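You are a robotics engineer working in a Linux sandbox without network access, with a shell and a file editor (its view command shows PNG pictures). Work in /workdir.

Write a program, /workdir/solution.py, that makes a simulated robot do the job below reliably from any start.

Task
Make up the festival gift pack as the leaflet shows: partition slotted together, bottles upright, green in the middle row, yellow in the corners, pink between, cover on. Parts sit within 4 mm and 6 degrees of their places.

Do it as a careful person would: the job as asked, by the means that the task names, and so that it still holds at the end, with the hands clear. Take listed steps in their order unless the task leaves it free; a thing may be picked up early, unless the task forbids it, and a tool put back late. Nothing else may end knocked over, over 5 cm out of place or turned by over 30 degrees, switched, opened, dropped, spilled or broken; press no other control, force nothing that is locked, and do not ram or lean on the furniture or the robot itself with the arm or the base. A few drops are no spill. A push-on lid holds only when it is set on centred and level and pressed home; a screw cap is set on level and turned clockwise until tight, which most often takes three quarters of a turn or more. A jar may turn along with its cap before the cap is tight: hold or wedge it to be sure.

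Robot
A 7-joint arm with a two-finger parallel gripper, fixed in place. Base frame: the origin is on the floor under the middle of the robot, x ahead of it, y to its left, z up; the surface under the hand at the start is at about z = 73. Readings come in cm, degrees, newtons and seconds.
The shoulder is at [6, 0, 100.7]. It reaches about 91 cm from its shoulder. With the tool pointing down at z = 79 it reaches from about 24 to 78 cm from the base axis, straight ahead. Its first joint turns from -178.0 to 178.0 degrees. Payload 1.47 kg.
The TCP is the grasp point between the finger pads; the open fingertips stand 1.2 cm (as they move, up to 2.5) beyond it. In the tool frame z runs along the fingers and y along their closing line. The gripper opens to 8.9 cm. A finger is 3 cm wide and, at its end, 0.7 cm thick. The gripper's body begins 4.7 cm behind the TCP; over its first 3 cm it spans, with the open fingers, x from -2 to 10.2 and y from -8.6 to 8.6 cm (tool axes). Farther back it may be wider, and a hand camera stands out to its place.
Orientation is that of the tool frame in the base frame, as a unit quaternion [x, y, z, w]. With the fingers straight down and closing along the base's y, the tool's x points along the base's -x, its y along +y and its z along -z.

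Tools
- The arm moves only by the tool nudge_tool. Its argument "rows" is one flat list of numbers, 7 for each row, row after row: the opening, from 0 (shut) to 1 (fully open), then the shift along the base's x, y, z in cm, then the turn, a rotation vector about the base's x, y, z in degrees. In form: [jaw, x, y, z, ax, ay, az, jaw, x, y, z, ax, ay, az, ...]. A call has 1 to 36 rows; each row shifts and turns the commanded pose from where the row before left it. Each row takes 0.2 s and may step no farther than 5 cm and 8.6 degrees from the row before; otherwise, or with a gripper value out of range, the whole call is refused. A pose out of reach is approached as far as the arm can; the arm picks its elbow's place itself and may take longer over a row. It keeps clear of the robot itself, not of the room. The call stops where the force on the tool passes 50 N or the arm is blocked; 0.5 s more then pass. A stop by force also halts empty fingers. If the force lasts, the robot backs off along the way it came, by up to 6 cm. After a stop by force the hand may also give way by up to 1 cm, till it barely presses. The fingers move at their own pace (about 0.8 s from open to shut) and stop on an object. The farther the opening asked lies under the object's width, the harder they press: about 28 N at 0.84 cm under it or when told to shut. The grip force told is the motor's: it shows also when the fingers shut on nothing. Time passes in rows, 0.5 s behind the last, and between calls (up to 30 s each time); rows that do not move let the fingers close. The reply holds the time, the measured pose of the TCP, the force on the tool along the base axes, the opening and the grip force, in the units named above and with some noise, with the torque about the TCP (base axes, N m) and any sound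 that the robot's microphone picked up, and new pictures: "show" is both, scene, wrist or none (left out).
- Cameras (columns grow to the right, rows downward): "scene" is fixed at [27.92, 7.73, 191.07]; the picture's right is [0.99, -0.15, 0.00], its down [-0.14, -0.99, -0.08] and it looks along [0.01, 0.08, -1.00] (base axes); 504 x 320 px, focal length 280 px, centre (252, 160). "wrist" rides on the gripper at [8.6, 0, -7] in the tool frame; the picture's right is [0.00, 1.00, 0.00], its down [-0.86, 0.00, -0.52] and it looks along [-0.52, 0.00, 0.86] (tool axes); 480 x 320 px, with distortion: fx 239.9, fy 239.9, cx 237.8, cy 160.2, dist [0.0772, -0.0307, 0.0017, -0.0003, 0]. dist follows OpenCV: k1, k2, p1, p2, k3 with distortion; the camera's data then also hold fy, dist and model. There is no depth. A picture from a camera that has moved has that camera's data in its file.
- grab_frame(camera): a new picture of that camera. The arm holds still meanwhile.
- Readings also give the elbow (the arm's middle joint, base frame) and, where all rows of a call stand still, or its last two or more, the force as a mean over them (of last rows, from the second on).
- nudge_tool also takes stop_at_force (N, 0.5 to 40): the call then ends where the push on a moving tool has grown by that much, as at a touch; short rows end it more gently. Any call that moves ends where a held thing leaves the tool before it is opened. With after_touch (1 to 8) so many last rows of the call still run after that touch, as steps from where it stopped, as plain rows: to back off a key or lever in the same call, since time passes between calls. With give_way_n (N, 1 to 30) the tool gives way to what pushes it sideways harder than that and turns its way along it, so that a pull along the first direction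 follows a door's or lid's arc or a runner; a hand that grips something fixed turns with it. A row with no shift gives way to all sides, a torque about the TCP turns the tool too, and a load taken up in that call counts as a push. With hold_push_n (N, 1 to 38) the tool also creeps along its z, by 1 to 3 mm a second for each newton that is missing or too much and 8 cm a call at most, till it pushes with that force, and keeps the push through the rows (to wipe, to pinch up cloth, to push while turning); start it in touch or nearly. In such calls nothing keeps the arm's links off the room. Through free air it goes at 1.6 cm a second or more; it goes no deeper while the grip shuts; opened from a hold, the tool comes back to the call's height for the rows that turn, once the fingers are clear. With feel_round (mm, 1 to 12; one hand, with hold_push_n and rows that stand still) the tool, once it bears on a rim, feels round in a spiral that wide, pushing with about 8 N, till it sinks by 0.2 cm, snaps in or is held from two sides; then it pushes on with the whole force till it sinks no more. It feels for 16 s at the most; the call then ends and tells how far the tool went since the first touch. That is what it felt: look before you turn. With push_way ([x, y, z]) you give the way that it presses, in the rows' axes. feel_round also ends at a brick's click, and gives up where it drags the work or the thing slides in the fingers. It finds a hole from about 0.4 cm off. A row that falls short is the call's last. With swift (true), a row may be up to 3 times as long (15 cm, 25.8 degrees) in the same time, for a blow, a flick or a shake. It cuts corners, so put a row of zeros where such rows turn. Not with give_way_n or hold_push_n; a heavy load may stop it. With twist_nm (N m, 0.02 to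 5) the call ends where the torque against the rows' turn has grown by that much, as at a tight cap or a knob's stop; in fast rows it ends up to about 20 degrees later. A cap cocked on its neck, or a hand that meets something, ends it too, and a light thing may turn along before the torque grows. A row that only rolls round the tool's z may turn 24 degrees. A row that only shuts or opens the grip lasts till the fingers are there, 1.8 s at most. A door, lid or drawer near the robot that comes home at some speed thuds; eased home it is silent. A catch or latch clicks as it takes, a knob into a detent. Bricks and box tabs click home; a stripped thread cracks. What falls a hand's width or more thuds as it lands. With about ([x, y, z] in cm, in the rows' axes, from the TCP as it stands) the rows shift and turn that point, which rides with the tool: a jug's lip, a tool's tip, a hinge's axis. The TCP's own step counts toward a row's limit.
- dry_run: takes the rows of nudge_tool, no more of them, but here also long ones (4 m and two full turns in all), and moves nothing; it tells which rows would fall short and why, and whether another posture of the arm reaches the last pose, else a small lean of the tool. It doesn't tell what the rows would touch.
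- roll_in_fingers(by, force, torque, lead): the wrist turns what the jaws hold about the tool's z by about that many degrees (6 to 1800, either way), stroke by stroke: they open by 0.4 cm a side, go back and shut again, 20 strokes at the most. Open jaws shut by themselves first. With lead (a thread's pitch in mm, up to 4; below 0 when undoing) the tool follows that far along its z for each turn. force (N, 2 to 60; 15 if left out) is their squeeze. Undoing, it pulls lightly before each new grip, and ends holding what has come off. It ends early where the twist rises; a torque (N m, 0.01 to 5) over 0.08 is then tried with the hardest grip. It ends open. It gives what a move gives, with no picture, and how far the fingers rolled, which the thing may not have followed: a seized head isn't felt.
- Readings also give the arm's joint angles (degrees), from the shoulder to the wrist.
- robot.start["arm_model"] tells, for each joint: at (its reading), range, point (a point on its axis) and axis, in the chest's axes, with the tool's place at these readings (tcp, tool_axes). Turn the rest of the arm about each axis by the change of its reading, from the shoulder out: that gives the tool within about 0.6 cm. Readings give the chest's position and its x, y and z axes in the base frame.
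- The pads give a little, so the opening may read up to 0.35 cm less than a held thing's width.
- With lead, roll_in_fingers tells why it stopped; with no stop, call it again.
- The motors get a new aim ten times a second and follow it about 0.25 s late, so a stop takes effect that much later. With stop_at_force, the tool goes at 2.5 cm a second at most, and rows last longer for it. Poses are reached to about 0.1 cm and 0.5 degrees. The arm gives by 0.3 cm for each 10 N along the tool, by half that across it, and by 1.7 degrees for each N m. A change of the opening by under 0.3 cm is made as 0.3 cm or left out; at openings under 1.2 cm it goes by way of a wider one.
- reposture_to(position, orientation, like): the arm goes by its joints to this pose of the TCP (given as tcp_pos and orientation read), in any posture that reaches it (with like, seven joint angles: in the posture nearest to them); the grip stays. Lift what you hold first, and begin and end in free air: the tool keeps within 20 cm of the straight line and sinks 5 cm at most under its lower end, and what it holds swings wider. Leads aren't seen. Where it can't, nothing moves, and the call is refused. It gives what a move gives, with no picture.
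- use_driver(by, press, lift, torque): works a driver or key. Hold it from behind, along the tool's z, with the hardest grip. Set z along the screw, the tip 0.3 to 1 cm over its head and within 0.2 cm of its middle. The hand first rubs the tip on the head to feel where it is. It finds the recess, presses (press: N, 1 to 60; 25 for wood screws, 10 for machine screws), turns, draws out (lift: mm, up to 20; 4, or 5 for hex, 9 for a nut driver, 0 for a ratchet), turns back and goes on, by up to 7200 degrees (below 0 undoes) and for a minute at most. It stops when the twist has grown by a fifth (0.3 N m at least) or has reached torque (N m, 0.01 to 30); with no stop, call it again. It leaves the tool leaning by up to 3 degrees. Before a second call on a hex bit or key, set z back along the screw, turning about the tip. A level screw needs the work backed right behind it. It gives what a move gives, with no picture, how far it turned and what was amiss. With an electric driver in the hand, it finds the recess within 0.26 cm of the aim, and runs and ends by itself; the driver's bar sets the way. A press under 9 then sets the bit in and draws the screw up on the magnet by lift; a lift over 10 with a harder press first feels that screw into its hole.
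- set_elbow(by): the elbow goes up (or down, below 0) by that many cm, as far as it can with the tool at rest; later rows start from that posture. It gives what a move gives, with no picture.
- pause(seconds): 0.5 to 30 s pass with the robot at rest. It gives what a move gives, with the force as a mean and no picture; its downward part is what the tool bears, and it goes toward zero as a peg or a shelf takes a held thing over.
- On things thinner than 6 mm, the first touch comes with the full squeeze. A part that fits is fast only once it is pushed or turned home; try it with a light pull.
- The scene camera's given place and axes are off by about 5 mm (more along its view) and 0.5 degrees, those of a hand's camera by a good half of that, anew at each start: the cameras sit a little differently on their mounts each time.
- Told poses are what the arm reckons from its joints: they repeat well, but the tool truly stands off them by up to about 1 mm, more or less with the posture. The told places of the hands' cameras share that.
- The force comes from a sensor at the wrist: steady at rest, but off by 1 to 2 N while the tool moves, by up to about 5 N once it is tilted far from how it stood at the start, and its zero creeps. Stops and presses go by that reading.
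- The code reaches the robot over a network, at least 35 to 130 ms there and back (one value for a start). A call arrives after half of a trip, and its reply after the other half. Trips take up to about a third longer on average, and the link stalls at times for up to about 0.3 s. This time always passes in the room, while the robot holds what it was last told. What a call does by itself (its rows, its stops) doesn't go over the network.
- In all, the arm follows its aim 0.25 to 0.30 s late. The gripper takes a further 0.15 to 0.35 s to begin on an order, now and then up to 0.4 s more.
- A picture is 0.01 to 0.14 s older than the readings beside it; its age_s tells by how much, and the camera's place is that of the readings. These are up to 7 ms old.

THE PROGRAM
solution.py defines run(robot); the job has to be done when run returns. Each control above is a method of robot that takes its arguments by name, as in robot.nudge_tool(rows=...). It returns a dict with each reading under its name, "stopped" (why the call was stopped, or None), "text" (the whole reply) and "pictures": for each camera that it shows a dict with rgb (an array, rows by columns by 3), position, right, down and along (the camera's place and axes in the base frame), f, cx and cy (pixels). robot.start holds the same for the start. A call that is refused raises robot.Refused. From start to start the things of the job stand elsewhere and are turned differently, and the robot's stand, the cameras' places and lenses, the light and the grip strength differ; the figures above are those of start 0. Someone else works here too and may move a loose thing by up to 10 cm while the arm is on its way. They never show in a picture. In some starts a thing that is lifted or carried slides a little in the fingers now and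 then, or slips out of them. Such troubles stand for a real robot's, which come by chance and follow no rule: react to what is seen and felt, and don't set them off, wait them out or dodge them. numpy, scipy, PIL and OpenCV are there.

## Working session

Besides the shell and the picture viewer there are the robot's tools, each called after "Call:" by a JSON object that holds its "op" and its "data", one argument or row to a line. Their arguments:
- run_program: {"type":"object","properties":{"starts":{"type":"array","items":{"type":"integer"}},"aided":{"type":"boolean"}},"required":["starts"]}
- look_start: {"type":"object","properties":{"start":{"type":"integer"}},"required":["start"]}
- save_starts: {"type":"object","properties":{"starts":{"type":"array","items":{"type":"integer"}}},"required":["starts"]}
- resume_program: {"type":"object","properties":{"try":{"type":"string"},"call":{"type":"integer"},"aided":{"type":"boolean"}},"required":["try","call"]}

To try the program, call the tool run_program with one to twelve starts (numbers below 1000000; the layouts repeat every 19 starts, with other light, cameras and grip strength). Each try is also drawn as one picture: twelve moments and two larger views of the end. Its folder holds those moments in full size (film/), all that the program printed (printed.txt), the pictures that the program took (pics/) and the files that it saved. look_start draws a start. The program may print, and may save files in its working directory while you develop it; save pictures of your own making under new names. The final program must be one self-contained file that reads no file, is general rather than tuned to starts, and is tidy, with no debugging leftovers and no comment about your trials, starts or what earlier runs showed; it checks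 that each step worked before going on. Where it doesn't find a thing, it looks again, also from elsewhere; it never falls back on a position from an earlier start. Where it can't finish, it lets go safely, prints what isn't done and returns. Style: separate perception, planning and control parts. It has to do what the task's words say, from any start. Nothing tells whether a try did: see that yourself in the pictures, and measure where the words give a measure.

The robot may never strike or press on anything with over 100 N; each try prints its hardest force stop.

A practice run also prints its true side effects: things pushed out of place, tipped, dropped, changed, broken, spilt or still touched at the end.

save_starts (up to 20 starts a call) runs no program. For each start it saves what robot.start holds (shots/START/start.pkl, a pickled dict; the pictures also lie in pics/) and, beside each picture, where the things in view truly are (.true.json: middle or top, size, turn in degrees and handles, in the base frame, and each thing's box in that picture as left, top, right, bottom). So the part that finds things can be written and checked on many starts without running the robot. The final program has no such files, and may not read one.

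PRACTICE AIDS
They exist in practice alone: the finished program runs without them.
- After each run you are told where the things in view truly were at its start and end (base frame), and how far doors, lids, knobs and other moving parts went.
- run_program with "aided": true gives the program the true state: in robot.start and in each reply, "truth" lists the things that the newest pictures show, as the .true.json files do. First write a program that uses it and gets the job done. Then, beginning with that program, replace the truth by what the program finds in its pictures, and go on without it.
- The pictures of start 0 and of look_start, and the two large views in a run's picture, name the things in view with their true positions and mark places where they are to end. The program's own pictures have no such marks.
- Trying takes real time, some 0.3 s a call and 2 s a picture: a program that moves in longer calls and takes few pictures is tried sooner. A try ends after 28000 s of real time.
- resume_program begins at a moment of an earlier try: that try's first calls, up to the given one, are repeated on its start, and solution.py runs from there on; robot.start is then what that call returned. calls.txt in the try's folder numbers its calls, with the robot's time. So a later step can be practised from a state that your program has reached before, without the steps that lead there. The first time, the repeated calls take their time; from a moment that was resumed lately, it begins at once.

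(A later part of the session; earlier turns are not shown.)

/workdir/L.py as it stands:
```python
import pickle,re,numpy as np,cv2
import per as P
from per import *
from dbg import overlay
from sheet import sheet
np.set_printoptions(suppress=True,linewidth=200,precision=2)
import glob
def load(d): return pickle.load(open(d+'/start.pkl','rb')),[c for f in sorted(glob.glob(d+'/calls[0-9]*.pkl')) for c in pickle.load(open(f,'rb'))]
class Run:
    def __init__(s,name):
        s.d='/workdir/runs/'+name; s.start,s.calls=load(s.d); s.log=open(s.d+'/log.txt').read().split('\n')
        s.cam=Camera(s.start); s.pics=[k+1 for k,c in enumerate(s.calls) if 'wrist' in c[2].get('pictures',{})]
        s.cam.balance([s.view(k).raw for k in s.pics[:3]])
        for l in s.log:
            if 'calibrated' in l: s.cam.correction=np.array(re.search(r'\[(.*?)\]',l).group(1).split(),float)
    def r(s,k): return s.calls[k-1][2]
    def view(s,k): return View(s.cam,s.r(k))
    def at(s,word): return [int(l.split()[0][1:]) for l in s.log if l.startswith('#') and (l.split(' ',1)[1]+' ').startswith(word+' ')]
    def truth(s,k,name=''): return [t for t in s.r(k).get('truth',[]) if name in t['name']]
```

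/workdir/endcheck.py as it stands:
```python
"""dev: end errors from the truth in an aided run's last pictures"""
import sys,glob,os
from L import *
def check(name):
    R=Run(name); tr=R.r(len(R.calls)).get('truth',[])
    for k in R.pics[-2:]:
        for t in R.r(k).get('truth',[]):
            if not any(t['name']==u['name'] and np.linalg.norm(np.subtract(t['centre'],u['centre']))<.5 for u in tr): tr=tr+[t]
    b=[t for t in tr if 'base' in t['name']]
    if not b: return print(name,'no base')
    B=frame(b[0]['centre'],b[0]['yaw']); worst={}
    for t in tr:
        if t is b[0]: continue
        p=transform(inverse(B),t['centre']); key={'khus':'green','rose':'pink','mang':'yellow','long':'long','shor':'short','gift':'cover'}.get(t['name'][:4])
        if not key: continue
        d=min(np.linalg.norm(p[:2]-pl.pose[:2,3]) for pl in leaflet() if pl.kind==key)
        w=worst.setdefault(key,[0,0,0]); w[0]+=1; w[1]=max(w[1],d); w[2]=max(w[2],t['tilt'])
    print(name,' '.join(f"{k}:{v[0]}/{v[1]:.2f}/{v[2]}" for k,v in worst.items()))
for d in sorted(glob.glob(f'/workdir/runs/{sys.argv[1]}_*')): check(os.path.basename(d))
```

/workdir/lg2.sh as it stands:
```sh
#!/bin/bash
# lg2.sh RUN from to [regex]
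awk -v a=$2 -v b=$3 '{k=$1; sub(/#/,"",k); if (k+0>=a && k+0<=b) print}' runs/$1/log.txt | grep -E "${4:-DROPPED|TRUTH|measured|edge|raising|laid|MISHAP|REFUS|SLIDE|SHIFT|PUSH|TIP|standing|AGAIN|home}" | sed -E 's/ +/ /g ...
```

Call:
{"op": "run_program", "data": {
  "starts": [70,71,72,73,74,75,76,77,78,79,80,81],
  "aided": true
}}

```text
start 70: the program ran to its end; ended at 960 s after 379 calls; force stops 0; side effects: none; picture: runs/050_start70/film.png
truly, at the start (base frame, cm): gift pack base middle [36.4, 49.8, 76.0], turned 93.0 degrees; gift pack cover middle [18.8, 75.1, 79.5], turned -46.0 degrees; long partition strip middle [9.3, 66.0, 76.8], turned -46.0 degrees; long partition strip middle [11.0, 67.6, 76.8], turned -46.0 degrees; short partition strip middle [4.3, 61.2, 76.8], turned -46.0 degrees; short partition strip middle [6.0, 62.8, 76.8], turned -46.0 degrees; short partition strip middle [7.7, 64.4, 76.8], turned -46.0 degrees; mango sherbet bottle middle [50.1, 19.8, 80.0], turned 72.0 degrees; rose sherbet bottle middle [55.7, 14.2, 80.0], turned 63.0 degrees; rose sherbet bottle middle [61.1, 19.6, 80.0], turned 45.0 degrees; mango sherbet bottle middle [55.4, 25.2, 80.0], turned 54.0 degrees; khus sherbet bottle middle [44.4, 25.5, 80.0], turned 18.0 degrees; khus sherbet bottle middle [49.7, 30.9, 80.0], turned 63.0 degrees; khus sherbet bottle middle [55.1, 36.2, 80.0], turned 45.0 degrees; khus sherbet bottle middle [58.9, 42.6, 80.0], turned -69.0 degrees; mango sherbet bottle middle [60.8, 30.6, 80.0], turned 36.0 degrees
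truly, at the end (base frame, cm): gift pack base middle [36.4, 49.8, 76.0], turned 93.0 degrees; gift pack cover middle [36.5, 49.7, 83.7], turned -87.0 degrees; long partition strip middle [33.7, 49.7, 76.8], turned -87.0 degrees; short partition strip middle [36.6, 44.5, 76.8], turned -177.0 degrees; short partition strip middle [36.1, 55.2, 76.8], turned -177.0 degrees; mango sherbet bottle middle [31.4, 41.6, 80.0], turned 105.0 degrees; rose sherbet bottle middle [31.0, 52.1, 80.0], turned 111.0 degrees; rose sherbet bottle middle [41.6, 52.7, 80.0], turned 81.0 degrees; mango sherbet bottle middle [42.0, 42.1, 80.0], turned 76.0 degrees; khus sherbet bottle middle [36.8, 41.8, 80.0], turned 39.0 degrees; khus sherbet bottle middle [36.5, 47.1, 80.0], turned 84.0 degrees; khus sherbet bottle middle [36.4, 52.4, 80.0], turned 69.0 degrees; khus sherbet bottle middle [36.0, 57.8, 80.0], turned -50.0 degrees; mango sherbet bottle middle [41.3, 57.9, 80.0], turned 66.0 degrees; rose sherbet bottle middle [41.8, 47.4, 80.0], turned 58.0 degrees; rose sherbet bottle middle [31.3, 47.0, 80.0], turned 109.0 degrees
green bottle: the part slipped out of the fingers
yellow bottle: the part slipped out of the fingers
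The gift pack is made up.

start 71: the program ran to its end; ended at 901 s after 362 calls; force stops 0; side effects: none; picture: runs/050_start71/film.png
truly, at the start (base frame, cm): gift pack base middle [39.4, 47.6, 76.0], turned 153.0 degrees; gift pack cover middle [16.1, 77.6, 79.5], turned -48.0 degrees; long partition strip middle [6.4, 68.8, 76.8], turned -48.0 degrees; long partition strip middle [8.1, 70.3, 76.8], turned -48.0 degrees; short partition strip middle [1.3, 64.1, 76.8], turned -48.0 degrees; short partition strip middle [3.0, 65.7, 76.8], turned -48.0 degrees; short partition strip middle [4.7, 67.2, 76.8], turned -48.0 degrees; mango sherbet bottle middle [49.8, 14.3, 80.0], turned 70.0 degrees; rose sherbet bottle middle [56.0, 9.8, 80.0], turned -131.0 degrees; rose sherbet bottle middle [60.9, 13.7, 80.0], turned 43.0 degrees; mango sherbet bottle middle [55.4, 19.5, 80.0], turned 52.0 degrees; khus sherbet bottle middle [44.3, 20.1, 80.0], turned 16.0 degrees; khus sherbet bottle middle [49.9, 25.3, 80.0], turned 61.0 degrees; khus sherbet bottle middle [55.4, 30.5, 80.0], turned 43.0 degrees; khus sherbet bottle middle [60.9, 35.8, 80.0], turned 25.0 degrees; mango sherbet bottle middle [60.9, 24.7, 80.0], turned 34.0 degrees
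truly, at the end (base frame, cm): gift pack base middle [39.4, 47.6, 76.0], turned 153.0 degrees; gift pack cover middle [39.3, 47.5, 83.7], turned -27.0 degrees; long partition strip middle [38.2, 45.3, 76.8], turned 153.0 degrees; short partition strip middle [44.2, 45.2, 76.8], turned -117.0 degrees; short partition strip middle [34.7, 50.0, 76.8], turned -117.0 degrees; mango sherbet bottle middle [44.0, 39.1, 80.0], turned 98.0 degrees; rose sherbet bottle middle [34.7, 43.9, 80.0], turned -84.0 degrees; rose sherbet bottle middle [44.3, 51.1, 80.0], turned 83.0 degrees; mango sherbet bottle middle [48.9, 48.7, 80.0], turned 79.0 degrees; khus sherbet bottle middle [46.5, 44.0, 80.0], turned 36.0 degrees; khus sherbet bottle middle [32.3, 51.3, 80.0], turned 94.0 degrees; khus sherbet bottle middle [37.0, 48.8, 80.0], turned 69.0 degrees; khus sherbet bottle middle [41.7, 46.4, 80.0], turned 45.0 degrees; mango sherbet bottle middle [34.6, 55.9, 80.0], turned 73.0 degrees; rose sherbet bottle middle [39.4, 53.3, 80.0], turned 67.0 degrees; rose sherbet bottle middle [39.4, 41.6, 80.0], turned -28.0 degrees
long strip: the part slipped out of the fingers
The gift pack is made up.

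start 72: the program ran to its end; ended at 865 s after 339 calls; force stops 0; side effects: none; picture: runs/050_start72/film.png
truly, at the start (base frame, cm): gift pack base middle [52.4, 14.2, 76.0], turned -25.0 degrees; gift pack cover middle [58.7, 45.8, 79.5], turned -93.0 degrees; long partition strip middle [45.7, 46.5, 76.8], turned -93.0 degrees; long partition strip middle [48.0, 46.4, 76.8], turned -93.0 degrees; short partition strip middle [38.8, 46.8, 76.8], turned -93.0 degrees; short partition strip middle [41.1, 46.7, 76.8], turned -93.0 degrees; short partition strip middle [43.4, 46.6, 76.8], turned -93.0 degrees; mango sherbet bottle middle [36.1, -20.7, 80.0], turned 24.0 degrees; rose sherbet bottle middle [35.7, -28.7, 80.0], turned 15.0 degrees; rose sherbet bottle middle [43.3, -29.0, 80.0], turned -3.0 degrees; mango sherbet bottle middle [43.7, -21.0, 80.0], turned 6.0 degrees; khus sherbet bottle middle [36.4, -12.7, 80.0], turned -30.0 degrees; khus sherbet bottle middle [44.0, -13.0, 80.0], turned 15.0 degrees; khus sherbet bottle middle [51.6, -13.4, 80.0], turned -3.0 degrees; khus sherbet bottle middle [59.2, -13.7, 80.0], turned -21.0 degrees; mango sherbet bottle middle [51.2, -21.3, 80.0], turned -12.0 degrees
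truly, at the end (base frame, cm): gift pack base middle [52.4, 14.2, 76.0], turned -25.0 degrees; gift pack cover middle [52.3, 14.3, 83.7], turned 155.0 degrees; long partition strip middle [53.5, 16.6, 76.8], turned 155.0 degrees; long partition strip middle [51.3, 11.8, 76.8], turned 155.0 degrees; short partition strip middle [52.4, 14.2, 76.8], turned -115.0 degrees; short partition strip middle [57.2, 11.9, 76.8], turned -115.0 degrees; short partition strip middle [47.6, 16.4, 76.8], turned -115.0 degrees; mango sherbet bottle middle [57.4, 6.1, 80.0], turned 65.0 degrees; rose sherbet bottle middle [52.7, 8.3, 80.0], turned 70.0 degrees; rose sherbet bottle middle [57.1, 17.8, 80.0], turned 55.0 degrees; mango sherbet bottle middle [61.8, 15.6, 80.0], turned 52.0 degrees; khus sherbet bottle middle [59.7, 10.9, 80.0], turned 5.0 degrees; khus sherbet bottle middle [54.7, 13.0, 80.0], turned 50.0 degrees; khus sherbet bottle middle [50.0, 15.3, 80.0], turned 33.0 degrees; khus sherbet bottle middle [45.1, 17.5, 80.0], turned 18.0 degrees; mango sherbet bottle middle [47.2, 22.3, 80.0], turned 41.0 degrees
The gift pack is made up.

start 73: the program ran to its end; ended at 847 s after 333 calls; force stops 0; side effects: none; picture: runs/050_start73/film.png
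truly, at the start (base frame, cm): gift pack base middle [41.6, 45.8, 76.0], turned -127.0 degrees; gift pack cover middle [25.9, 74.5, 79.5], turned -48.0 degrees; long partition strip middle [16.1, 65.8, 76.8], turned -48.0 degrees; long partition strip middle [17.8, 67.3, 76.8], turned -48.0 degrees; short partition strip middle [10.9, 61.2, 76.8], turned -48.0 degrees; short partition strip middle [12.7, 62.7, 76.8], turned -48.0 degrees; short partition strip middle [14.4, 64.2, 76.8], turned -48.0 degrees; mango sherbet bottle middle [53.6, 21.4, 80.0], turned 58.0 degrees; rose sherbet bottle middle [57.6, 13.1, 80.0], turned -70.0 degrees; rose sherbet bottle middle [64.3, 18.5, 80.0], turned 31.0 degrees; mango sherbet bottle middle [60.1, 25.3, 80.0], turned 40.0 degrees; khus sherbet bottle middle [49.5, 28.2, 80.0], turned 4.0 degrees; khus sherbet bottle middle [55.9, 32.2, 80.0], turned 49.0 degrees; khus sherbet bottle middle [62.4, 36.1, 80.0], turned 31.0 degrees; khus sherbet bottle middle [68.9, 40.1, 80.0], turned 13.0 degrees; mango sherbet bottle middle [66.6, 29.3, 80.0], turned 22.0 degrees
truly, at the end (base frame, cm): gift pack base middle [41.6, 45.8, 76.0], turned -127.0 degrees; gift pack cover middle [41.6, 45.8, 83.7], turned -127.0 degrees; long partition strip middle [39.5, 47.5, 76.8], turned -127.0 degrees; long partition strip middle [43.7, 44.2, 76.8], turned -127.0 degrees; short partition strip middle [41.6, 45.8, 76.8], turned 142.0 degrees; short partition strip middle [44.8, 50.1, 76.8], turned 142.0 degrees; short partition strip middle [38.4, 41.7, 76.8], turned 142.0 degrees; mango sherbet bottle middle [32.6, 42.8, 80.0], turned 92.0 degrees; rose sherbet bottle middle [39.0, 51.1, 80.0], turned -26.0 degrees; rose sherbet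 bottle middle [35.8, 47.0, 80.0], turned 71.0 degrees; mango sherbet bottle middle [42.2, 55.3, 80.0], turned 71.0 degrees; khus sherbet bottle middle [40.0, 43.7, 80.0], turned 24.0 degrees; khus sherbet bottle middle [43.2, 48.0, 80.0], turned 69.0 degrees; khus sherbet bottle middle [36.7, 39.5, 80.0], turned 51.0 degrees; khus sherbet bottle middle [46.4, 52.1, 80.0], turned 33.0 degrees; mango sherbet bottle middle [41.0, 36.3, 80.0], turned 42.0 degrees
The gift pack is made up.

start 74: the program ran to its end; ended at 945 s after 386 calls; force stops 0; side effects: none; picture: runs/050_start74/film.png
truly, at the start (base frame, cm): gift pack base middle [36.9, 33.9, 76.0], turned -78.0 degrees; gift pack cover middle [18.6, 62.2, 79.5], turned -41.0 degrees; long partition strip middle [9.9, 52.4, 76.8], turned -41.0 degrees; long partition strip middle [11.4, 54.1, 76.8], turned -41.0 degrees; short partition strip middle [5.4, 47.2, 76.8], turned -41.0 degrees; short partition strip middle [6.9, 48.9, 76.8], turned -41.0 degrees; short partition strip middle [8.4, 50.6, 76.8], turned -41.0 degrees; mango sherbet bottle middle [51.8, -1.1, 80.0], turned 116.0 degrees; rose sherbet bottle middle [57.9, -4.8, 80.0], turned 67.0 degrees; rose sherbet bottle middle [62.9, 0.9, 80.0], turned 49.0 degrees; mango sherbet bottle middle [55.8, 6.8, 80.0], turned -118.0 degrees; khus sherbet bottle middle [45.8, 5.6, 80.0], turned 22.0 degrees; khus sherbet bottle middle [50.7, 11.3, 80.0], turned 67.0 degrees; khus sherbet bottle middle [55.7, 17.1, 80.0], turned 49.0 degrees; khus sherbet bottle middle [60.6, 22.9, 80.0], turned 31.0 degrees; mango sherbet bottle middle [61.7, 11.9, 80.0], turned 40.0 degrees
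truly, at the end (base frame, cm): gift pack base middle [36.8, 34.0, 76.0], turned -77.0 degrees; gift pack cover middle [36.8, 34.0, 83.7], turned -77.0 degrees; long partition strip middle [39.4, 34.6, 76.8], turned -77.0 degrees; long partition strip middle [34.2, 33.5, 76.8], turned -77.0 degrees; short partition strip middle [36.8, 34.1, 76.8], turned -167.0 degrees; short partition strip middle [38.0, 28.9, 76.8], turned -168.0 degrees; short partition strip middle [35.7, 39.2, 76.8], turned -167.0 degrees; mango sherbet bottle middle [33.4, 24.9, 80.0], turned 159.0 degrees; rose sherbet bottle middle [32.3, 30.3, 80.0], turned 122.0 degrees; rose sherbet bottle middle [42.5, 32.3, 80.0], turned 91.0 degrees; mango sherbet bottle middle [40.3, 42.9, 80.0], turned -74.0 degrees; khus sherbet bottle middle [38.5, 26.2, 80.0], turned 55.0 degrees; khus sherbet bottle middle [35.1, 41.8, 80.0], turned 110.0 degrees; khus sherbet bottle middle [36.2, 36.6, 80.0], turned 81.0 degrees; khus sherbet bottle middle [37.4, 31.4, 80.0], turned 54.0 degrees; mango sherbet bottle middle [43.7, 27.2, 80.0], turned 64.0 degrees
The gift pack is made up.

start 75: the program ran to its end; ended at 834 s after 332 calls; force stops 0; side effects: none; picture: runs/050_start75/film.png
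truly, at the start (base frame, cm): gift pack base middle [31.7, 44.0, 76.0], turned -154.0 degrees; gift pack cover middle [16.5, 69.5, 79.5], turned -55.0 degrees; long partition strip middle [5.8, 61.9, 76.8], turned -55.0 degrees; long partition strip middle [7.7, 63.2, 76.8], turned -55.0 degrees; short partition strip middle [0.2, 57.9, 76.8], turned -55.0 degrees; short partition strip middle [2.1, 59.3, 76.8], turned -55.0 degrees; short partition strip middle [3.9, 60.6, 76.8], turned -55.0 degrees; mango sherbet bottle middle [45.6, 16.3, 80.0], turned 69.0 degrees; rose sherbet bottle middle [51.0, 10.4, 80.0], turned 60.0 degrees; rose sherbet bottle middle [56.6, 15.4, 80.0], turned 42.0 degrees; mango sherbet bottle middle [51.3, 21.4, 80.0], turned 51.0 degrees; khus sherbet bottle middle [40.3, 22.2, 80.0], turned 15.0 degrees; khus sherbet bottle middle [45.9, 27.3, 80.0], turned 60.0 degrees; khus sherbet bottle middle [51.5, 32.4, 80.0], turned 42.0 degrees; khus sherbet bottle middle [57.2, 37.5, 80.0], turned 24.0 degrees; mango sherbet bottle middle [56.9, 26.5, 80.0], turned 33.0 degrees
truly, at the end (base frame, cm): gift pack base middle [31.7, 44.0, 76.0], turned -154.0 degrees; gift pack cover middle [31.6, 44.1, 83.7], turned -154.0 degrees; long partition strip middle [30.5, 46.4, 76.8], turned -154.0 degrees; long partition strip middle [32.9, 41.6, 76.8], turned -154.0 degrees; short partition strip middle [31.7, 44.0, 76.8], turned -64.0 degrees; short partition strip middle [36.5, 46.3, 76.8], turned -64.0 degrees; short partition strip middle [26.9, 41.6, 76.8], turned -64.0 degrees; mango sherbet bottle middle [26.9, 35.7, 80.0], turned 106.0 degrees; rose sherbet bottle middle [31.6, 38.0, 80.0], turned 103.0 degrees; rose sherbet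 bottle middle [31.7, 49.9, 80.0], turned 88.0 degrees; mango sherbet bottle middle [22.2, 45.2, 80.0], turned 96.0 degrees; khus sherbet bottle middle [24.5, 40.5, 80.0], turned 48.0 degrees; khus sherbet bottle middle [29.2, 42.8, 80.0], turned 87.0 degrees; khus sherbet bottle middle [34.1, 45.2, 80.0], turned 64.0 degrees; khus sherbet bottle middle [38.8, 47.5, 80.0], turned 43.0 degrees; mango sherbet bottle middle [36.6, 52.3, 80.0], turned 66.0 degrees
The gift pack is made up.

start 76: the program ran to its end; ended at 884 s after 356 calls; force stops 0; side effects: none; picture: runs/050_start76/film.png
truly, at the start (base frame, cm): gift pack base middle [31.3, 34.1, 76.0], turned 71.0 degrees; gift pack cover middle [16.3, 65.4, 79.5], turned -38.0 degrees; long partition strip middle [8.3, 55.0, 76.8], turned -38.0 degrees; long partition strip middle [9.7, 56.8, 76.8], turned -38.0 degrees; short partition strip middle [4.1, 49.6, 76.8], turned -38.0 degrees; short partition strip middle [5.5, 51.4, 76.8], turned -38.0 degrees; short partition strip middle [6.9, 53.2, 76.8], turned -38.0 degrees; mango sherbet bottle middle [49.2, 1.7, 80.0], turned 72.0 degrees; rose sherbet bottle middle [54.8, -4.0, 80.0], turned 63.0 degrees; rose sherbet bottle middle [60.3, 1.3, 80.0], turned 45.0 degrees; mango sherbet bottle middle [54.6, 7.0, 80.0], turned 54.0 degrees; khus sherbet bottle middle [41.6, 7.7, 80.0], turned -62.0 degrees; khus sherbet bottle middle [48.9, 14.6, 80.0], turned 51.0 degrees; khus sherbet bottle middle [54.5, 18.0, 80.0], turned 45.0 degrees; khus sherbet bottle middle [59.9, 23.4, 80.0], turned 27.0 degrees; mango sherbet bottle middle [60.1, 12.3, 80.0], turned 36.0 degrees
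truly, at the end (base frame, cm): gift pack base middle [31.3, 34.2, 76.0], turned 71.0 degrees; gift pack cover middle [31.2, 34.1, 83.7], turned -109.0 degrees; long partition strip middle [28.8, 35.1, 76.8], turned -109.0 degrees; long partition strip middle [33.8, 33.3, 76.8], turned -109.0 degrees; short partition strip middle [31.3, 34.2, 76.8], turned 161.0 degrees; short partition strip middle [33.0, 39.2, 76.8], turned 161.0 degrees; short partition strip middle [29.5, 29.2, 76.8], turned 161.0 degrees; mango sherbet bottle middle [33.6, 24.8, 80.0], turned 112.0 degrees; rose sherbet bottle middle [35.3, 30.0, 80.0], turned 112.0 degrees; rose sherbet bottle middle [27.1, 38.4, 80.0], turned 104.0 degrees; mango sherbet bottle middle [23.7, 28.4, 80.0], turned 104.0 degrees; khus sherbet bottle middle [28.6, 26.7, 80.0], turned -23.0 degrees; khus sherbet bottle middle [30.4, 31.6, 80.0], turned 86.0 degrees; khus sherbet bottle middle [32.2, 36.6, 80.0], turned 79.0 degrees; khus sherbet bottle middle [33.9, 41.6, 80.0], turned 60.0 degrees; mango sherbet bottle middle [28.9, 43.4, 80.0], turned 87.0 degrees
The gift pack is made up.

start 77: the program ran to its end; ended at 822 s after 334 calls; force stops 0; side effects: none; picture: runs/050_start77/film.png
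truly, at the start (base frame, cm): gift pack base middle [30.6, 48.5, 76.0], turned -130.0 degrees; gift pack cover middle [13.9, 79.0, 79.5], turned -44.0 degrees; long partition strip middle [4.9, 69.5, 76.8], turned -44.0 degrees; long partition strip middle [6.5, 71.2, 76.8], turned -44.0 degrees; short partition strip middle [0.1, 64.5, 76.8], turned -44.0 degrees; short partition strip middle [1.7, 66.2, 76.8], turned -44.0 degrees; short partition strip middle [3.3, 67.9, 76.8], turned -44.0 degrees; mango sherbet bottle middle [45.9, 14.9, 80.0], turned 66.0 degrees; rose sherbet bottle middle [52.5, 8.5, 80.0], turned -124.0 degrees; rose sherbet bottle middle [56.8, 13.4, 80.0], turned 39.0 degrees; mango sherbet bottle middle [51.8, 19.7, 80.0], turned 48.0 degrees; khus sherbet bottle middle [40.9, 21.2, 80.0], turned 12.0 degrees; khus sherbet bottle middle [46.8, 25.9, 80.0], turned 57.0 degrees; khus sherbet bottle middle [52.8, 30.6, 80.0], turned 39.0 degrees; khus sherbet bottle middle [58.7, 35.4, 80.0], turned 21.0 degrees; mango sherbet bottle middle [57.8, 24.4, 80.0], turned 30.0 degrees
truly, at the end (base frame, cm): gift pack base middle [30.6, 48.5, 76.0], turned -130.0 degrees; gift pack cover middle [30.5, 48.4, 83.7], turned -130.0 degrees; long partition strip middle [32.7, 46.8, 76.8], turned -130.0 degrees; short partition strip middle [34.1, 52.5, 76.8], turned -40.0 degrees; short partition strip middle [27.2, 44.4, 76.8], turned -40.0 degrees; mango sherbet bottle middle [29.4, 38.7, 80.0], turned 104.0 degrees; rose sherbet bottle middle [33.0, 42.9, 80.0], turned -77.0 degrees; rose sherbet bottle middle [24.9, 49.8, 80.0], turned 93.0 degrees; mango sherbet bottle middle [21.5, 45.8, 80.0], turned 96.0 degrees; khus sherbet bottle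 middle [25.4, 42.3, 80.0], turned 45.0 degrees; khus sherbet bottle middle [28.8, 46.4, 80.0], turned 88.0 degrees; khus sherbet bottle middle [32.3, 50.5, 80.0], turned 68.0 degrees; khus sherbet bottle middle [35.7, 54.5, 80.0], turned 48.0 degrees; mango sherbet bottle middle [31.7, 57.8, 80.0], turned 70.0 degrees; rose sherbet bottle middle [28.3, 53.8, 80.0], turned 71.0 degrees; rose sherbet bottle middle [36.4, 47.0, 80.0], turned 60.0 degrees
The gift pack is made up.

start 78: the program ran to its end; ended at 885 s after 354 calls; force stops 0; side effects: none; picture: runs/050_start78/film.png
truly, at the start (base frame, cm): gift pack base middle [45.7, -1.2, 76.0], turned -86.0 degrees; gift pack cover middle [53.4, 32.1, 79.5], turned -89.0 degrees; long partition strip middle [40.3, 31.9, 76.8], turned -89.0 degrees; long partition strip middle [42.6, 32.0, 76.8], turned -89.0 degrees; short partition strip middle [33.4, 31.9, 76.8], turned -89.0 degrees; short partition strip middle [35.7, 31.9, 76.8], turned -89.0 degrees; short partition strip middle [38.0, 31.9, 76.8], turned -89.0 degrees; mango sherbet bottle middle [33.8, -33.7, 80.0], turned 39.0 degrees; rose sherbet bottle middle [33.9, -43.0, 80.0], turned -175.0 degrees; rose sherbet bottle middle [42.9, -39.9, 80.0], turned 12.0 degrees; mango sherbet bottle middle [41.3, -32.1, 80.0], turned 21.0 degrees; khus sherbet bottle middle [32.2, -25.8, 80.0], turned -15.0 degrees; khus sherbet bottle middle [39.6, -24.3, 80.0], turned 30.0 degrees; khus sherbet bottle middle [47.0, -22.7, 80.0], turned 12.0 degrees; khus sherbet bottle middle [54.5, -21.1, 80.0], turned -6.0 degrees; mango sherbet bottle middle [48.7, -30.5, 80.0], turned 3.0 degrees
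truly, at the end (base frame, cm): gift pack base middle [45.7, -1.2, 76.0], turned -86.0 degrees; gift pack cover middle [45.6, -1.3, 83.7], turned -86.0 degrees; long partition strip middle [43.1, -1.5, 76.8], turned 94.0 degrees; short partition strip middle [45.7, -1.3, 76.8], turned -175.0 degrees; short partition strip middle [46.1, -6.6, 76.8], turned -175.0 degrees; short partition strip middle [45.3, 4.0, 76.8], turned -175.0 degrees; mango sherbet bottle middle [41.0, -9.7, 80.0], turned 73.0 degrees; rose sherbet bottle middle [40.6, -4.3, 80.0], turned -125.0 degrees; rose sherbet bottle middle [51.3, -3.5, 80.0], turned 55.0 degrees; mango sherbet bottle middle [39.7, 6.2, 80.0], turned 73.0 degrees; khus sherbet bottle middle [46.4, -9.1, 80.0], turned 16.0 degrees; khus sherbet bottle middle [45.1, 6.7, 80.0], turned 75.0 degrees; khus sherbet bottle middle [45.5, 1.3, 80.0], turned 43.0 degrees; khus sherbet bottle middle [45.9, -3.9, 80.0], turned 12.0 degrees; mango sherbet bottle middle [50.4, 7.0, 80.0], turned 48.0 degrees; rose sherbet bottle middle [40.2, 1.0, 80.0], turned -148.0 degrees
The gift pack is made up.

start 79: the program ran to its end; ended at 857 s after 335 calls; force stops 0; side effects: none; picture: runs/050_start79/film.png
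truly, at the start (base frame, cm): gift pack base middle [32.9, 51.5, 76.0], turned 107.0 degrees; gift pack cover middle [14.8, 80.3, 79.5], turned -39.0 degrees; long partition strip middle [6.6, 70.1, 76.8], turned -39.0 degrees; long partition strip middle [8.0, 71.9, 76.8], turned -39.0 degrees; short partition strip middle [2.3, 64.7, 76.8], turned -39.0 degrees; short partition strip middle [3.7, 66.5, 76.8], turned -39.0 degrees; short partition strip middle [5.2, 68.3, 76.8], turned -39.0 degrees; mango sherbet bottle middle [44.6, 20.2, 80.0], turned 20.0 degrees; rose sherbet bottle middle [50.6, 13.6, 80.0], turned 57.0 degrees; rose sherbet bottle middle [56.5, 18.4, 80.0], turned 39.0 degrees; mango sherbet bottle middle [51.4, 24.6, 80.0], turned 48.0 degrees; khus sherbet bottle middle [40.4, 26.0, 80.0], turned 12.0 degrees; khus sherbet bottle middle [46.3, 30.8, 80.0], turned 57.0 degrees; khus sherbet bottle middle [52.2, 35.6, 80.0], turned 39.0 degrees; khus sherbet bottle middle [56.5, 40.9, 80.0], turned -122.0 degrees; mango sherbet bottle middle [57.1, 31.4, 80.0], turned -140.0 degrees
truly, at the end (base frame, cm): gift pack base middle [32.9, 51.5, 76.0], turned 107.0 degrees; gift pack cover middle [32.9, 51.4, 83.7], turned -73.0 degrees; long partition strip middle [30.3, 50.7, 76.8], turned -73.0 degrees; short partition strip middle [34.4, 46.4, 76.8], turned -163.0 degrees; short partition strip middle [31.2, 56.6, 76.8], turned -163.0 degrees; mango sherbet bottle middle [25.5, 57.3, 80.0], turned 64.0 degrees; rose sherbet bottle middle [27.0, 52.3, 80.0], turned 110.0 degrees; rose sherbet bottle middle [37.3, 55.6, 80.0], turned 80.0 degrees; mango sherbet bottle middle [40.3, 45.5, 80.0], turned 73.0 degrees; khus sherbet bottle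 middle [35.2, 43.8, 80.0], turned 32.0 degrees; khus sherbet bottle middle [32.0, 54.0, 80.0], turned 84.0 degrees; khus sherbet bottle middle [33.6, 49.0, 80.0], turned 62.0 degrees; khus sherbet bottle middle [30.5, 59.0, 80.0], turned -93.0 degrees; mango sherbet bottle middle [35.5, 60.6, 80.0], turned -108.0 degrees; rose sherbet bottle middle [38.7, 50.5, 80.0], turned 56.0 degrees; rose sherbet bottle middle [28.7, 47.4, 80.0], turned 107.0 degrees
The gift pack is made up.

start 80: the program ran to its end; ended at 861 s after 334 calls; force stops 0; side effects: none; picture: runs/050_start80/film.png
truly, at the start (base frame, cm): gift pack base middle [30.3, 38.8, 76.0], turned -145.0 degrees; gift pack cover middle [18.5, 64.2, 79.5], turned -47.0 degrees; long partition strip middle [8.8, 55.4, 76.8], turned -47.0 degrees; long partition strip middle [10.5, 56.9, 76.8], turned -47.0 degrees; short partition strip middle [3.8, 50.7, 76.8], turned -47.0 degrees; short partition strip middle [5.4, 52.2, 76.8], turned -47.0 degrees; short partition strip middle [7.1, 53.8, 76.8], turned -47.0 degrees; mango sherbet bottle middle [53.8, -0.3, 80.0], turned 82.0 degrees; rose sherbet bottle middle [60.3, -4.9, 80.0], turned 73.0 degrees; rose sherbet bottle middle [64.7, 1.4, 80.0], turned 55.0 degrees; mango sherbet bottle middle [58.1, 5.9, 80.0], turned 64.0 degrees; khus sherbet bottle middle [47.2, 4.2, 80.0], turned 28.0 degrees; khus sherbet bottle middle [51.5, 10.5, 80.0], turned 73.0 degrees; khus sherbet bottle middle [55.8, 16.7, 80.0], turned 55.0 degrees; khus sherbet bottle middle [60.2, 23.0, 80.0], turned 37.0 degrees; mango sherbet bottle middle [62.4, 12.2, 80.0], turned 46.0 degrees
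truly, at the end (base frame, cm): gift pack base middle [30.3, 38.8, 76.0], turned -145.0 degrees; gift pack cover middle [30.3, 38.7, 83.7], turned -145.0 degrees; long partition strip middle [28.7, 41.0, 76.8], turned -145.0 degrees; long partition strip middle [31.8, 36.6, 76.8], turned -145.0 degrees; short partition strip middle [34.6, 41.9, 76.8], turned -55.0 degrees; short partition strip middle [25.9, 35.7, 76.8], turned -55.0 degrees; mango sherbet bottle middle [39.9, 39.1, 80.0], turned 132.0 degrees; rose sherbet bottle middle [35.6, 36.0, 80.0], turned 130.0 degrees; rose sherbet bottle middle [31.1, 32.9, 80.0], turned 107.0 degrees; mango sherbet bottle middle [26.8, 29.8, 80.0], turned 114.0 degrees; khus sherbet bottle middle [36.8, 43.4, 80.0], turned 78.0 degrees; khus sherbet bottle middle [23.7, 34.3, 80.0], turned 123.0 degrees; khus sherbet bottle middle [28.2, 37.3, 80.0], turned 97.0 degrees; khus sherbet bottle middle [32.4, 40.3, 80.0], turned 71.0 degrees; mango sherbet bottle middle [20.6, 38.5, 80.0], turned 103.0 degrees; rose sherbet bottle middle [25.1, 41.6, 80.0], turned 96.0 degrees
The gift pack is made up.

start 81: the program ran to its end; ended at 882 s after 357 calls; force stops 0; side effects: none; picture: runs/050_start81/film.png
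truly, at the start (base frame, cm): gift pack base middle [43.1, 45.7, 76.0], turned -143.0 degrees; gift pack cover middle [23.2, 69.7, 79.5], turned -44.0 degrees; long partition strip middle [14.1, 60.4, 76.8], turned -44.0 degrees; long partition strip middle [15.7, 62.0, 76.8], turned -44.0 degrees; short partition strip middle [9.2, 55.5, 76.8], turned -44.0 degrees; short partition strip middle [10.9, 57.1, 76.8], turned -44.0 degrees; short partition strip middle [12.5, 58.7, 76.8], turned -44.0 degrees; mango sherbet bottle middle [53.0, 16.7, 80.0], turned 76.0 degrees; rose sherbet bottle middle [58.4, 9.9, 80.0], turned 126.0 degrees; rose sherbet bottle middle [64.0, 17.1, 80.0], turned 49.0 degrees; mango sherbet bottle middle [58.0, 22.4, 80.0], turned 58.0 degrees; khus sherbet bottle middle [47.0, 22.0, 80.0], turned 22.0 degrees; khus sherbet bottle middle [52.0, 27.7, 80.0], turned 67.0 degrees; khus sherbet bottle middle [57.0, 33.4, 80.0], turned 49.0 degrees; khus sherbet bottle middle [62.0, 39.1, 80.0], turned 31.0 degrees; mango sherbet bottle middle [63.0, 28.1, 80.0], turned 40.0 degrees
truly, at the end (base frame, cm): gift pack base middle [43.1, 45.7, 76.0], turned -143.0 degrees; gift pack cover middle [43.0, 45.6, 83.7], turned -143.0 degrees; long partition strip middle [41.4, 47.7, 76.8], turned -143.0 degrees; long partition strip middle [44.6, 43.5, 76.8], turned -143.0 degrees; short partition strip middle [43.1, 45.6, 76.8], turned -53.0 degrees; short partition strip middle [47.3, 48.7, 76.8], turned -53.0 degrees; short partition strip middle [38.8, 42.4, 76.8], turned -53.0 degrees; mango sherbet bottle middle [52.5, 46.1, 80.0], turned 101.0 degrees; rose sherbet bottle middle [48.5, 42.9, 80.0], turned 161.0 degrees; rose sherbet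 bottle middle [42.1, 51.5, 80.0], turned 87.0 degrees; mango sherbet bottle middle [39.8, 36.6, 80.0], turned 82.0 degrees; khus sherbet bottle middle [49.4, 50.4, 80.0], turned 42.0 degrees; khus sherbet bottle middle [36.7, 40.9, 80.0], turned 89.0 degrees; khus sherbet bottle middle [40.9, 44.0, 80.0], turned 67.0 degrees; khus sherbet bottle middle [45.2, 47.3, 80.0], turned 46.0 degrees; mango sherbet bottle middle [33.6, 45.1, 80.0], turned 73.0 degrees
The gift pack is made up.
```

```bash
cd /workdir; python endcheck.py 050; for s in 70 71 72 73 74 75 76 77 78 79 80 81; do echo "$s: $(grep -cE 'CENTRE' runs/050_start$s/log.txt) centre, $(grep -c AGAIN runs/050_start$s/log.txt) again, $(grep -c '  press' runs/050_start$s/log.txt) press, $(grep -c MISHAP runs/050_start$s/log.txt) mishap, $(grep -c REFUS runs/050_start$s/log.txt) refused, min base support $(grep -E '^#[0-9]+ base' runs/050_start$s/log.txt | sed -E 's/.*sup ([0-9.]+).*/\1/' | sort -n | head -3 | tr '\n' ' ')"; done; for s in 60 61 62 63 64 65 66 67 68 69; do echo "$s: $(grep -cE 'CENTRE' runs/049_start$s/log.txt) centre, $(grep -c AGAIN runs/049_start$s/log.txt) again, $(grep -c '  press' runs/049_start$s/log.txt) press, $(grep -c MISHAP runs/049_start$s/log.txt) mishap, min base support $(grep -E '^#[0-9]+ base' runs/049_start$s/log.txt | sed -E 's/.*sup ([0-9.]+).*/\1/' | sort -n | head -3 | tr '\n' ' ')"; done
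```

```text
050_start70 cover:1/0.14/0 long:2/0.08/0 short:3/0.11/1 yellow:3/0.12/0 pink:2/0.08/0 green:4/0.15/0
050_start71 cover:1/0.14/0 long:2/0.06/0 short:3/0.08/0 yellow:3/0.19/0 pink:2/0.19/0 green:4/0.09/0
050_start72 cover:1/0.14/0 long:2/0.02/0 short:3/0.06/1 yellow:3/0.24/0 pink:2/0.14/0 green:4/0.13/0
050_start73 cover:1/0.00/0 long:2/0.11/0 short:3/0.13/0 yellow:3/0.16/0 pink:2/0.13/0 green:4/0.13/0
050_start74 cover:1/0.00/0 long:2/0.10/0 short:3/0.10/0 yellow:3/0.25/0 pink:2/0.32/0 green:4/0.10/0
050_start75 cover:1/0.14/0 long:2/0.04/0 short:2/0.08/0 yellow:3/0.09/0 pink:3/0.21/0 green:4/0.12/0
050_start76 cover:1/0.14/0 long:2/0.04/0 short:3/0.08/0 yellow:3/0.20/0 pink:2/0.15/0 green:4/0.12/0
050_start77 cover:1/0.14/0 long:2/0.07/0 short:3/0.11/1 yellow:3/0.34/0 pink:2/0.17/0 green:4/0.14/0
050_start78 cover:1/0.14/0 long:2/0.12/0 short:3/0.12/0 yellow:3/0.23/0 pink:2/0.13/0 green:4/0.15/0
050_start79 cover:1/0.10/0 long:2/0.07/0 short:3/0.15/0 yellow:3/0.25/0 pink:2/0.19/0 green:4/0.13/0
050_start80 cover:1/0.10/0 long:2/0.09/0 short:3/0.10/1 yellow:3/0.17/0 pink:2/0.09/0 green:4/0.11/0
050_start81 cover:1/0.14/0 long:2/0.16/0 short:3/0.19/0 yellow:3/0.21/0 pink:2/0.19/0 green:4/0.13/0
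70: 0 centre, 0 again, 1 press, 2 mishap, 0 refused, min base support 0.53 0.71 0.74 
71: 0 centre, 0 again, 0 press, 1 mishap, 0 refused, min base support 0.63 0.72 0.74 
72: 0 centre, 0 again, 0 press, 0 mishap, 1 refused, min base support 0.68 0.70 0.77 
73: 0 centre, 0 again, 0 press, 0 mishap, 0 refused, min base support 0.58 0.64 0.67 
74: 3 centre, 0 again, 5 press, 0 mishap, 0 refused, min base support 0.63 0.69 0.71 
75: 0 centre, 0 again, 0 press, 0 mishap, 0 refused, min base support 0.72 0.72 0.75 
76: 1 centre, 0 again, 2 press, 0 mishap, 0 refused, min base support 0.60 0.63 0.70 
77: 0 centre, 0 again, 0 press, 0 mishap, 0 refused, min base support 0.62 0.73 0.74 
78: 1 centre, 0 again, 0 press, 0 mishap, 0 refused, min base support 0.67 0.74 0.77 
79: 0 centre, 0 again, 0 press, 0 mishap, 0 refused, min base support 0.73 0.73 0.74 
80: 0 centre, 0 again, 1 press, 0 mishap, 0 refused, min base support 0.66 0.70 0.73 
81: 0 centre, 0 again, 0 press, 0 mishap, 0 refused, min base support 0.45 0.62 0.71 
60: 0 centre, 0 again, 0 press, 0 mishap, min base support 0.65 0.72 0.75 
61: 0 centre, 0 again, 8 press, 2 mishap, min base support 0.67 0.73 0.76 
62: 0 centre, 0 again, 0 press, 0 mishap, min base support 0.70 0.76 0.77 
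63: 0 centre, 0 again, 0 press, 0 mishap, min base support 0.56 0.71 0.76 
64: 0 centre, 0 again, 6 press, 0 mishap, min base support 0.68 0.71 0.71 
65: 0 centre, 0 again, 1 press, 0 mishap, min base support 0.73 0.74 0.77 
66: 0 centre, 0 again, 0 press, 0 mishap, min base support 0.68 0.68 0.77 
67: 0 centre, 0 again, 0 press, 0 mishap, min base support 0.66 0.68 0.69 
68: 0 centre, 0 again, 2 press, 0 mishap, min base support 0.68 0.70 0.72 
69: 0 centre, 0 again, 0 press, 2 mishap, min base support 0.70 0.77 0.77 
```

View /workdir/runs/050_start70/film.png

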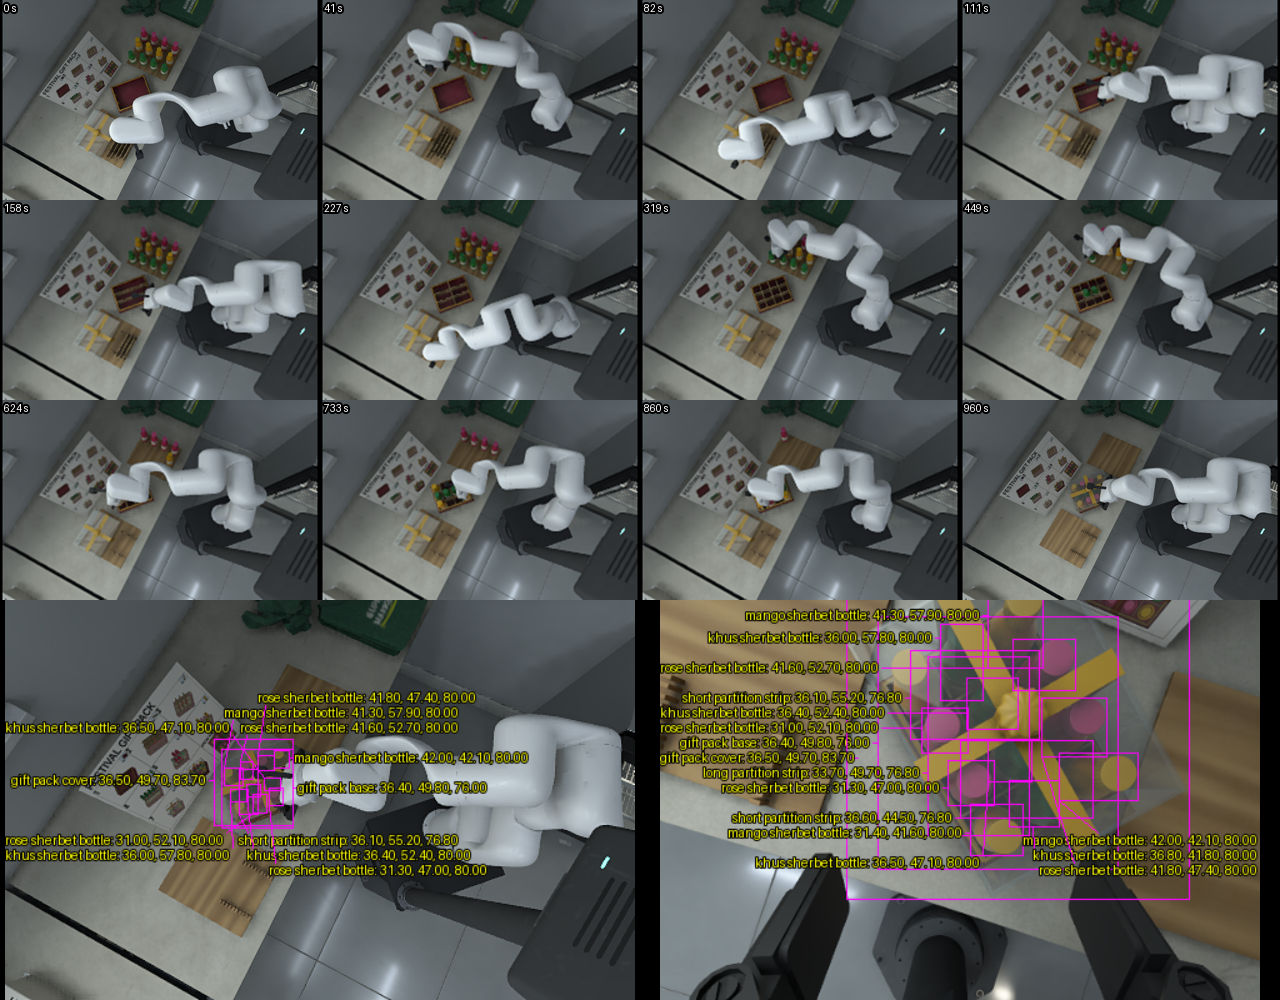

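```bash
cd /workdir; ./lg2.sh 050_start74 0 999 'cells|CENTRE|inspect|press|down' 400 | sed -E 's/ -?[0-9]\.[0-9]* ?\]\)/)/g' | tail -62
```

```text
#34 down [ 0.06 -0.06 -0.01]
#40 inspect long 1.00 [-0. -0.02 0.1 ] 0.06
#54 down [-0.04 -0.08 2.44]
#55 press [34.06 33.34 83.67] [ 2.22 -0.04 0.89] [ 0.01 -0.13 -0.01]
#56 press [34.12 33.32 83.43] [ 0.59 0.23 -0.04] [-0.01 -0.02 -0.02]
#57 down [ 0.08 -0.05 -0. ]
#63 inspect long 1.00 [-0. 0.02 0.01] 0.20
#77 down [0.11 0.02 2.46]
#78 press [36.76 34.09 83.13] [ 0.38 -0.86 0.53] [ 0. -0.01 -0.02]
#79 down [ 0.05 -0.01 -0.02]
#85 inspect short 0.98 [-0. 0.08 -0.02] 0.24
#99 down [0.01 0.01 0.01]
#105 inspect short 1.00 [ 0. 0.06 -0.08] 0.26
#119 down [0.08 0. 2.47]
#120 press [35.68 39.36 83.26] [-0.56 -2.81 2.43] [-0.08 -0.03 -0.06]
#121 press [35.56 39.27 83.05] [ 0.02 -0.39 0.55] [ 0.01 -0.01 0. ]
#122 down [ 0.04 -0.04 -0.01]
#128 inspect short 1.00 [ 0. 0.07 -0.1 ] 0.41
#139 down [ 0.06 -0.02 -0.03]
#145 cells 1 0 ((0 [-0.09 -0.01))
#155 down [ 0.04 0.05 -0.06]
#161 cells 2 1 ((1 [-0.11 0.05) (0 [-0.1 -0.03))
#171 down [ 0.02 0.08 -0.1 ]
#177 cells 3 2 ((1 [-0.14 0.) (0 [-0.09 -0.05) (2 [-0.06 0.03))
#187 down [-0.02 0.07 0.01]
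#193 cells 3 3 ((3 [-0.06 -0.08) (1 [-0.15 0.05) (0 [-0.16 -0.01))
#203 down [0.02 0.06 0. ]
#209 cells 4 4 ((1 [-0.1 0.05) (0 [-0.09 -0.03) (2 [-0.07 0.03) (4 [-0.05 -0.01))
#219 down [-0.05 0.01 0.01]
#225 cells 4 5 ((2 [-0.15 0.01) (3 [-0.07 -0.06) (0 [-0.14 -0.03) (5 [-0.2 -0.18))
#230 CENTRE [ 0.21 -0.22 0.05]
#232 down [ 0.02 0.05 -0.01]
#238 cells 4 6 ((2 [-0.17 0.) (3 [-0.09 -0.06) (0 [-0.17 -0.05) (5 [ 0.04 -0.05))
#248 down [0.04 0.02 0.02]
#254 cells 4 6 ((0 [-0.1 -0.11) (1 [-0.12 -0.04) (2 [-0.03 0.) (4 [-0.03 -0.05))
#257 cells 6 6 ((1 [-0.04 -0.02) (0 [-0.01 -0.04) (2 [ 0.01 0.06) (4 [ 0.04 0.05) (5 [ 0.1 -0.17) (6 [-0.03 0.04))
#267 down [-0.02 -0.04 -0.02]
#273 cells 2 7 ((3 [-0.11 -0.1) (7 [-0.17 -0.16))
#283 down [0.03 0.07 0.02]
#289 cells 6 8 ((3 [-0.05 -0.06) (1 [-0.1 0.04) (0 [-0.1 -0.03) (8 [-0.04 0.02) (4 [-0.07 -0.) (5 [ 0.1 -0.08))
#299 down [-0.04 0.02 -0.09]
#305 cells 8 9 ((3 [-0.11 -0.1) (1 [-0.18 0.02) (2 [-0.2 0.01) (9 [-0.24 -0.1) (8 [-0.15 0.02) (6 [-0.19 0.02) (5 [ 0.05 -0.08) (7 [-0.15 -0.15))
#310 CENTRE [ 0.11 -0.29 0.01]
#312 down [-0.02 -0.03 -0.05]
#318 cells 8 10 ((1 [-0.17 0.03) (3 [-0.09 -0.11) (2 [-0.17 0.04) (9 [ 0.1 -0.09) (8 [-0.11 0.02) (6 [-0.18 0.04) (5 [ 0.07 -0.09) (7 [-0.13 -0.17))
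#328 down [ 0.01 0.05 -0.03]
#334 cells 8 10 ((1 [-0.15 -0.) (3 [-0.07 -0.13) (0 [-0.11 -0.04) (10 [-0.06 -0.02) (9 [ 0.13 -0.14) (5 [ 0.05 -0.16) (6 [-0.11 0.06) (7 [-0.14 -0.17))
#345 down [ 0.02 0.06 -0.01]
#351 cells 6 11 ((3 [-0.09 -0.11) (1 [-0.17 0.01) (10 [-0.11 -0.01) (11 [-0.14 0.11) (7 [-0.2 -0.19) (5 [ 0.04 -0.13))
#356 CENTRE [ 0.15 -0.21 0.02]
#358 down [ 0.03 0.07 -0.05]
#364 cells 3 12 ((3 [-0.12 -0.08) (11 [-0.18 0.11) (7 [ 0.03 -0.05))
#367 cells 11 12 ((3 [-0.13 -0.11) (1 [-0.17 0.02) (0 [-0.15 -0.03) (2 [-0.15 0.05) (10 [-0.1 -0.03) (11 [-0.14 0.09) (9 [ 0.09 -0.12) (8 [-0.1 0.01) (6 [-0.15 0.07) (5 [ 0.06 -0.09) (7 [ 0.04 -0.04))
#370 cells 7 12 ((1 [-0.1 0.06) (0 [-0.05 -0.02) (2 [-0.03 0.03) (10 [ 0. -0.01) (9 [ 0.17 -0.09) (8 [-0.01 0.02) (4 [-0.01 -0.01))
#380 down [ 0.02 -0.02 0.01]
#386 inspect cover 1.00 [ 0.08 -0.06 0.07] 0.27
```

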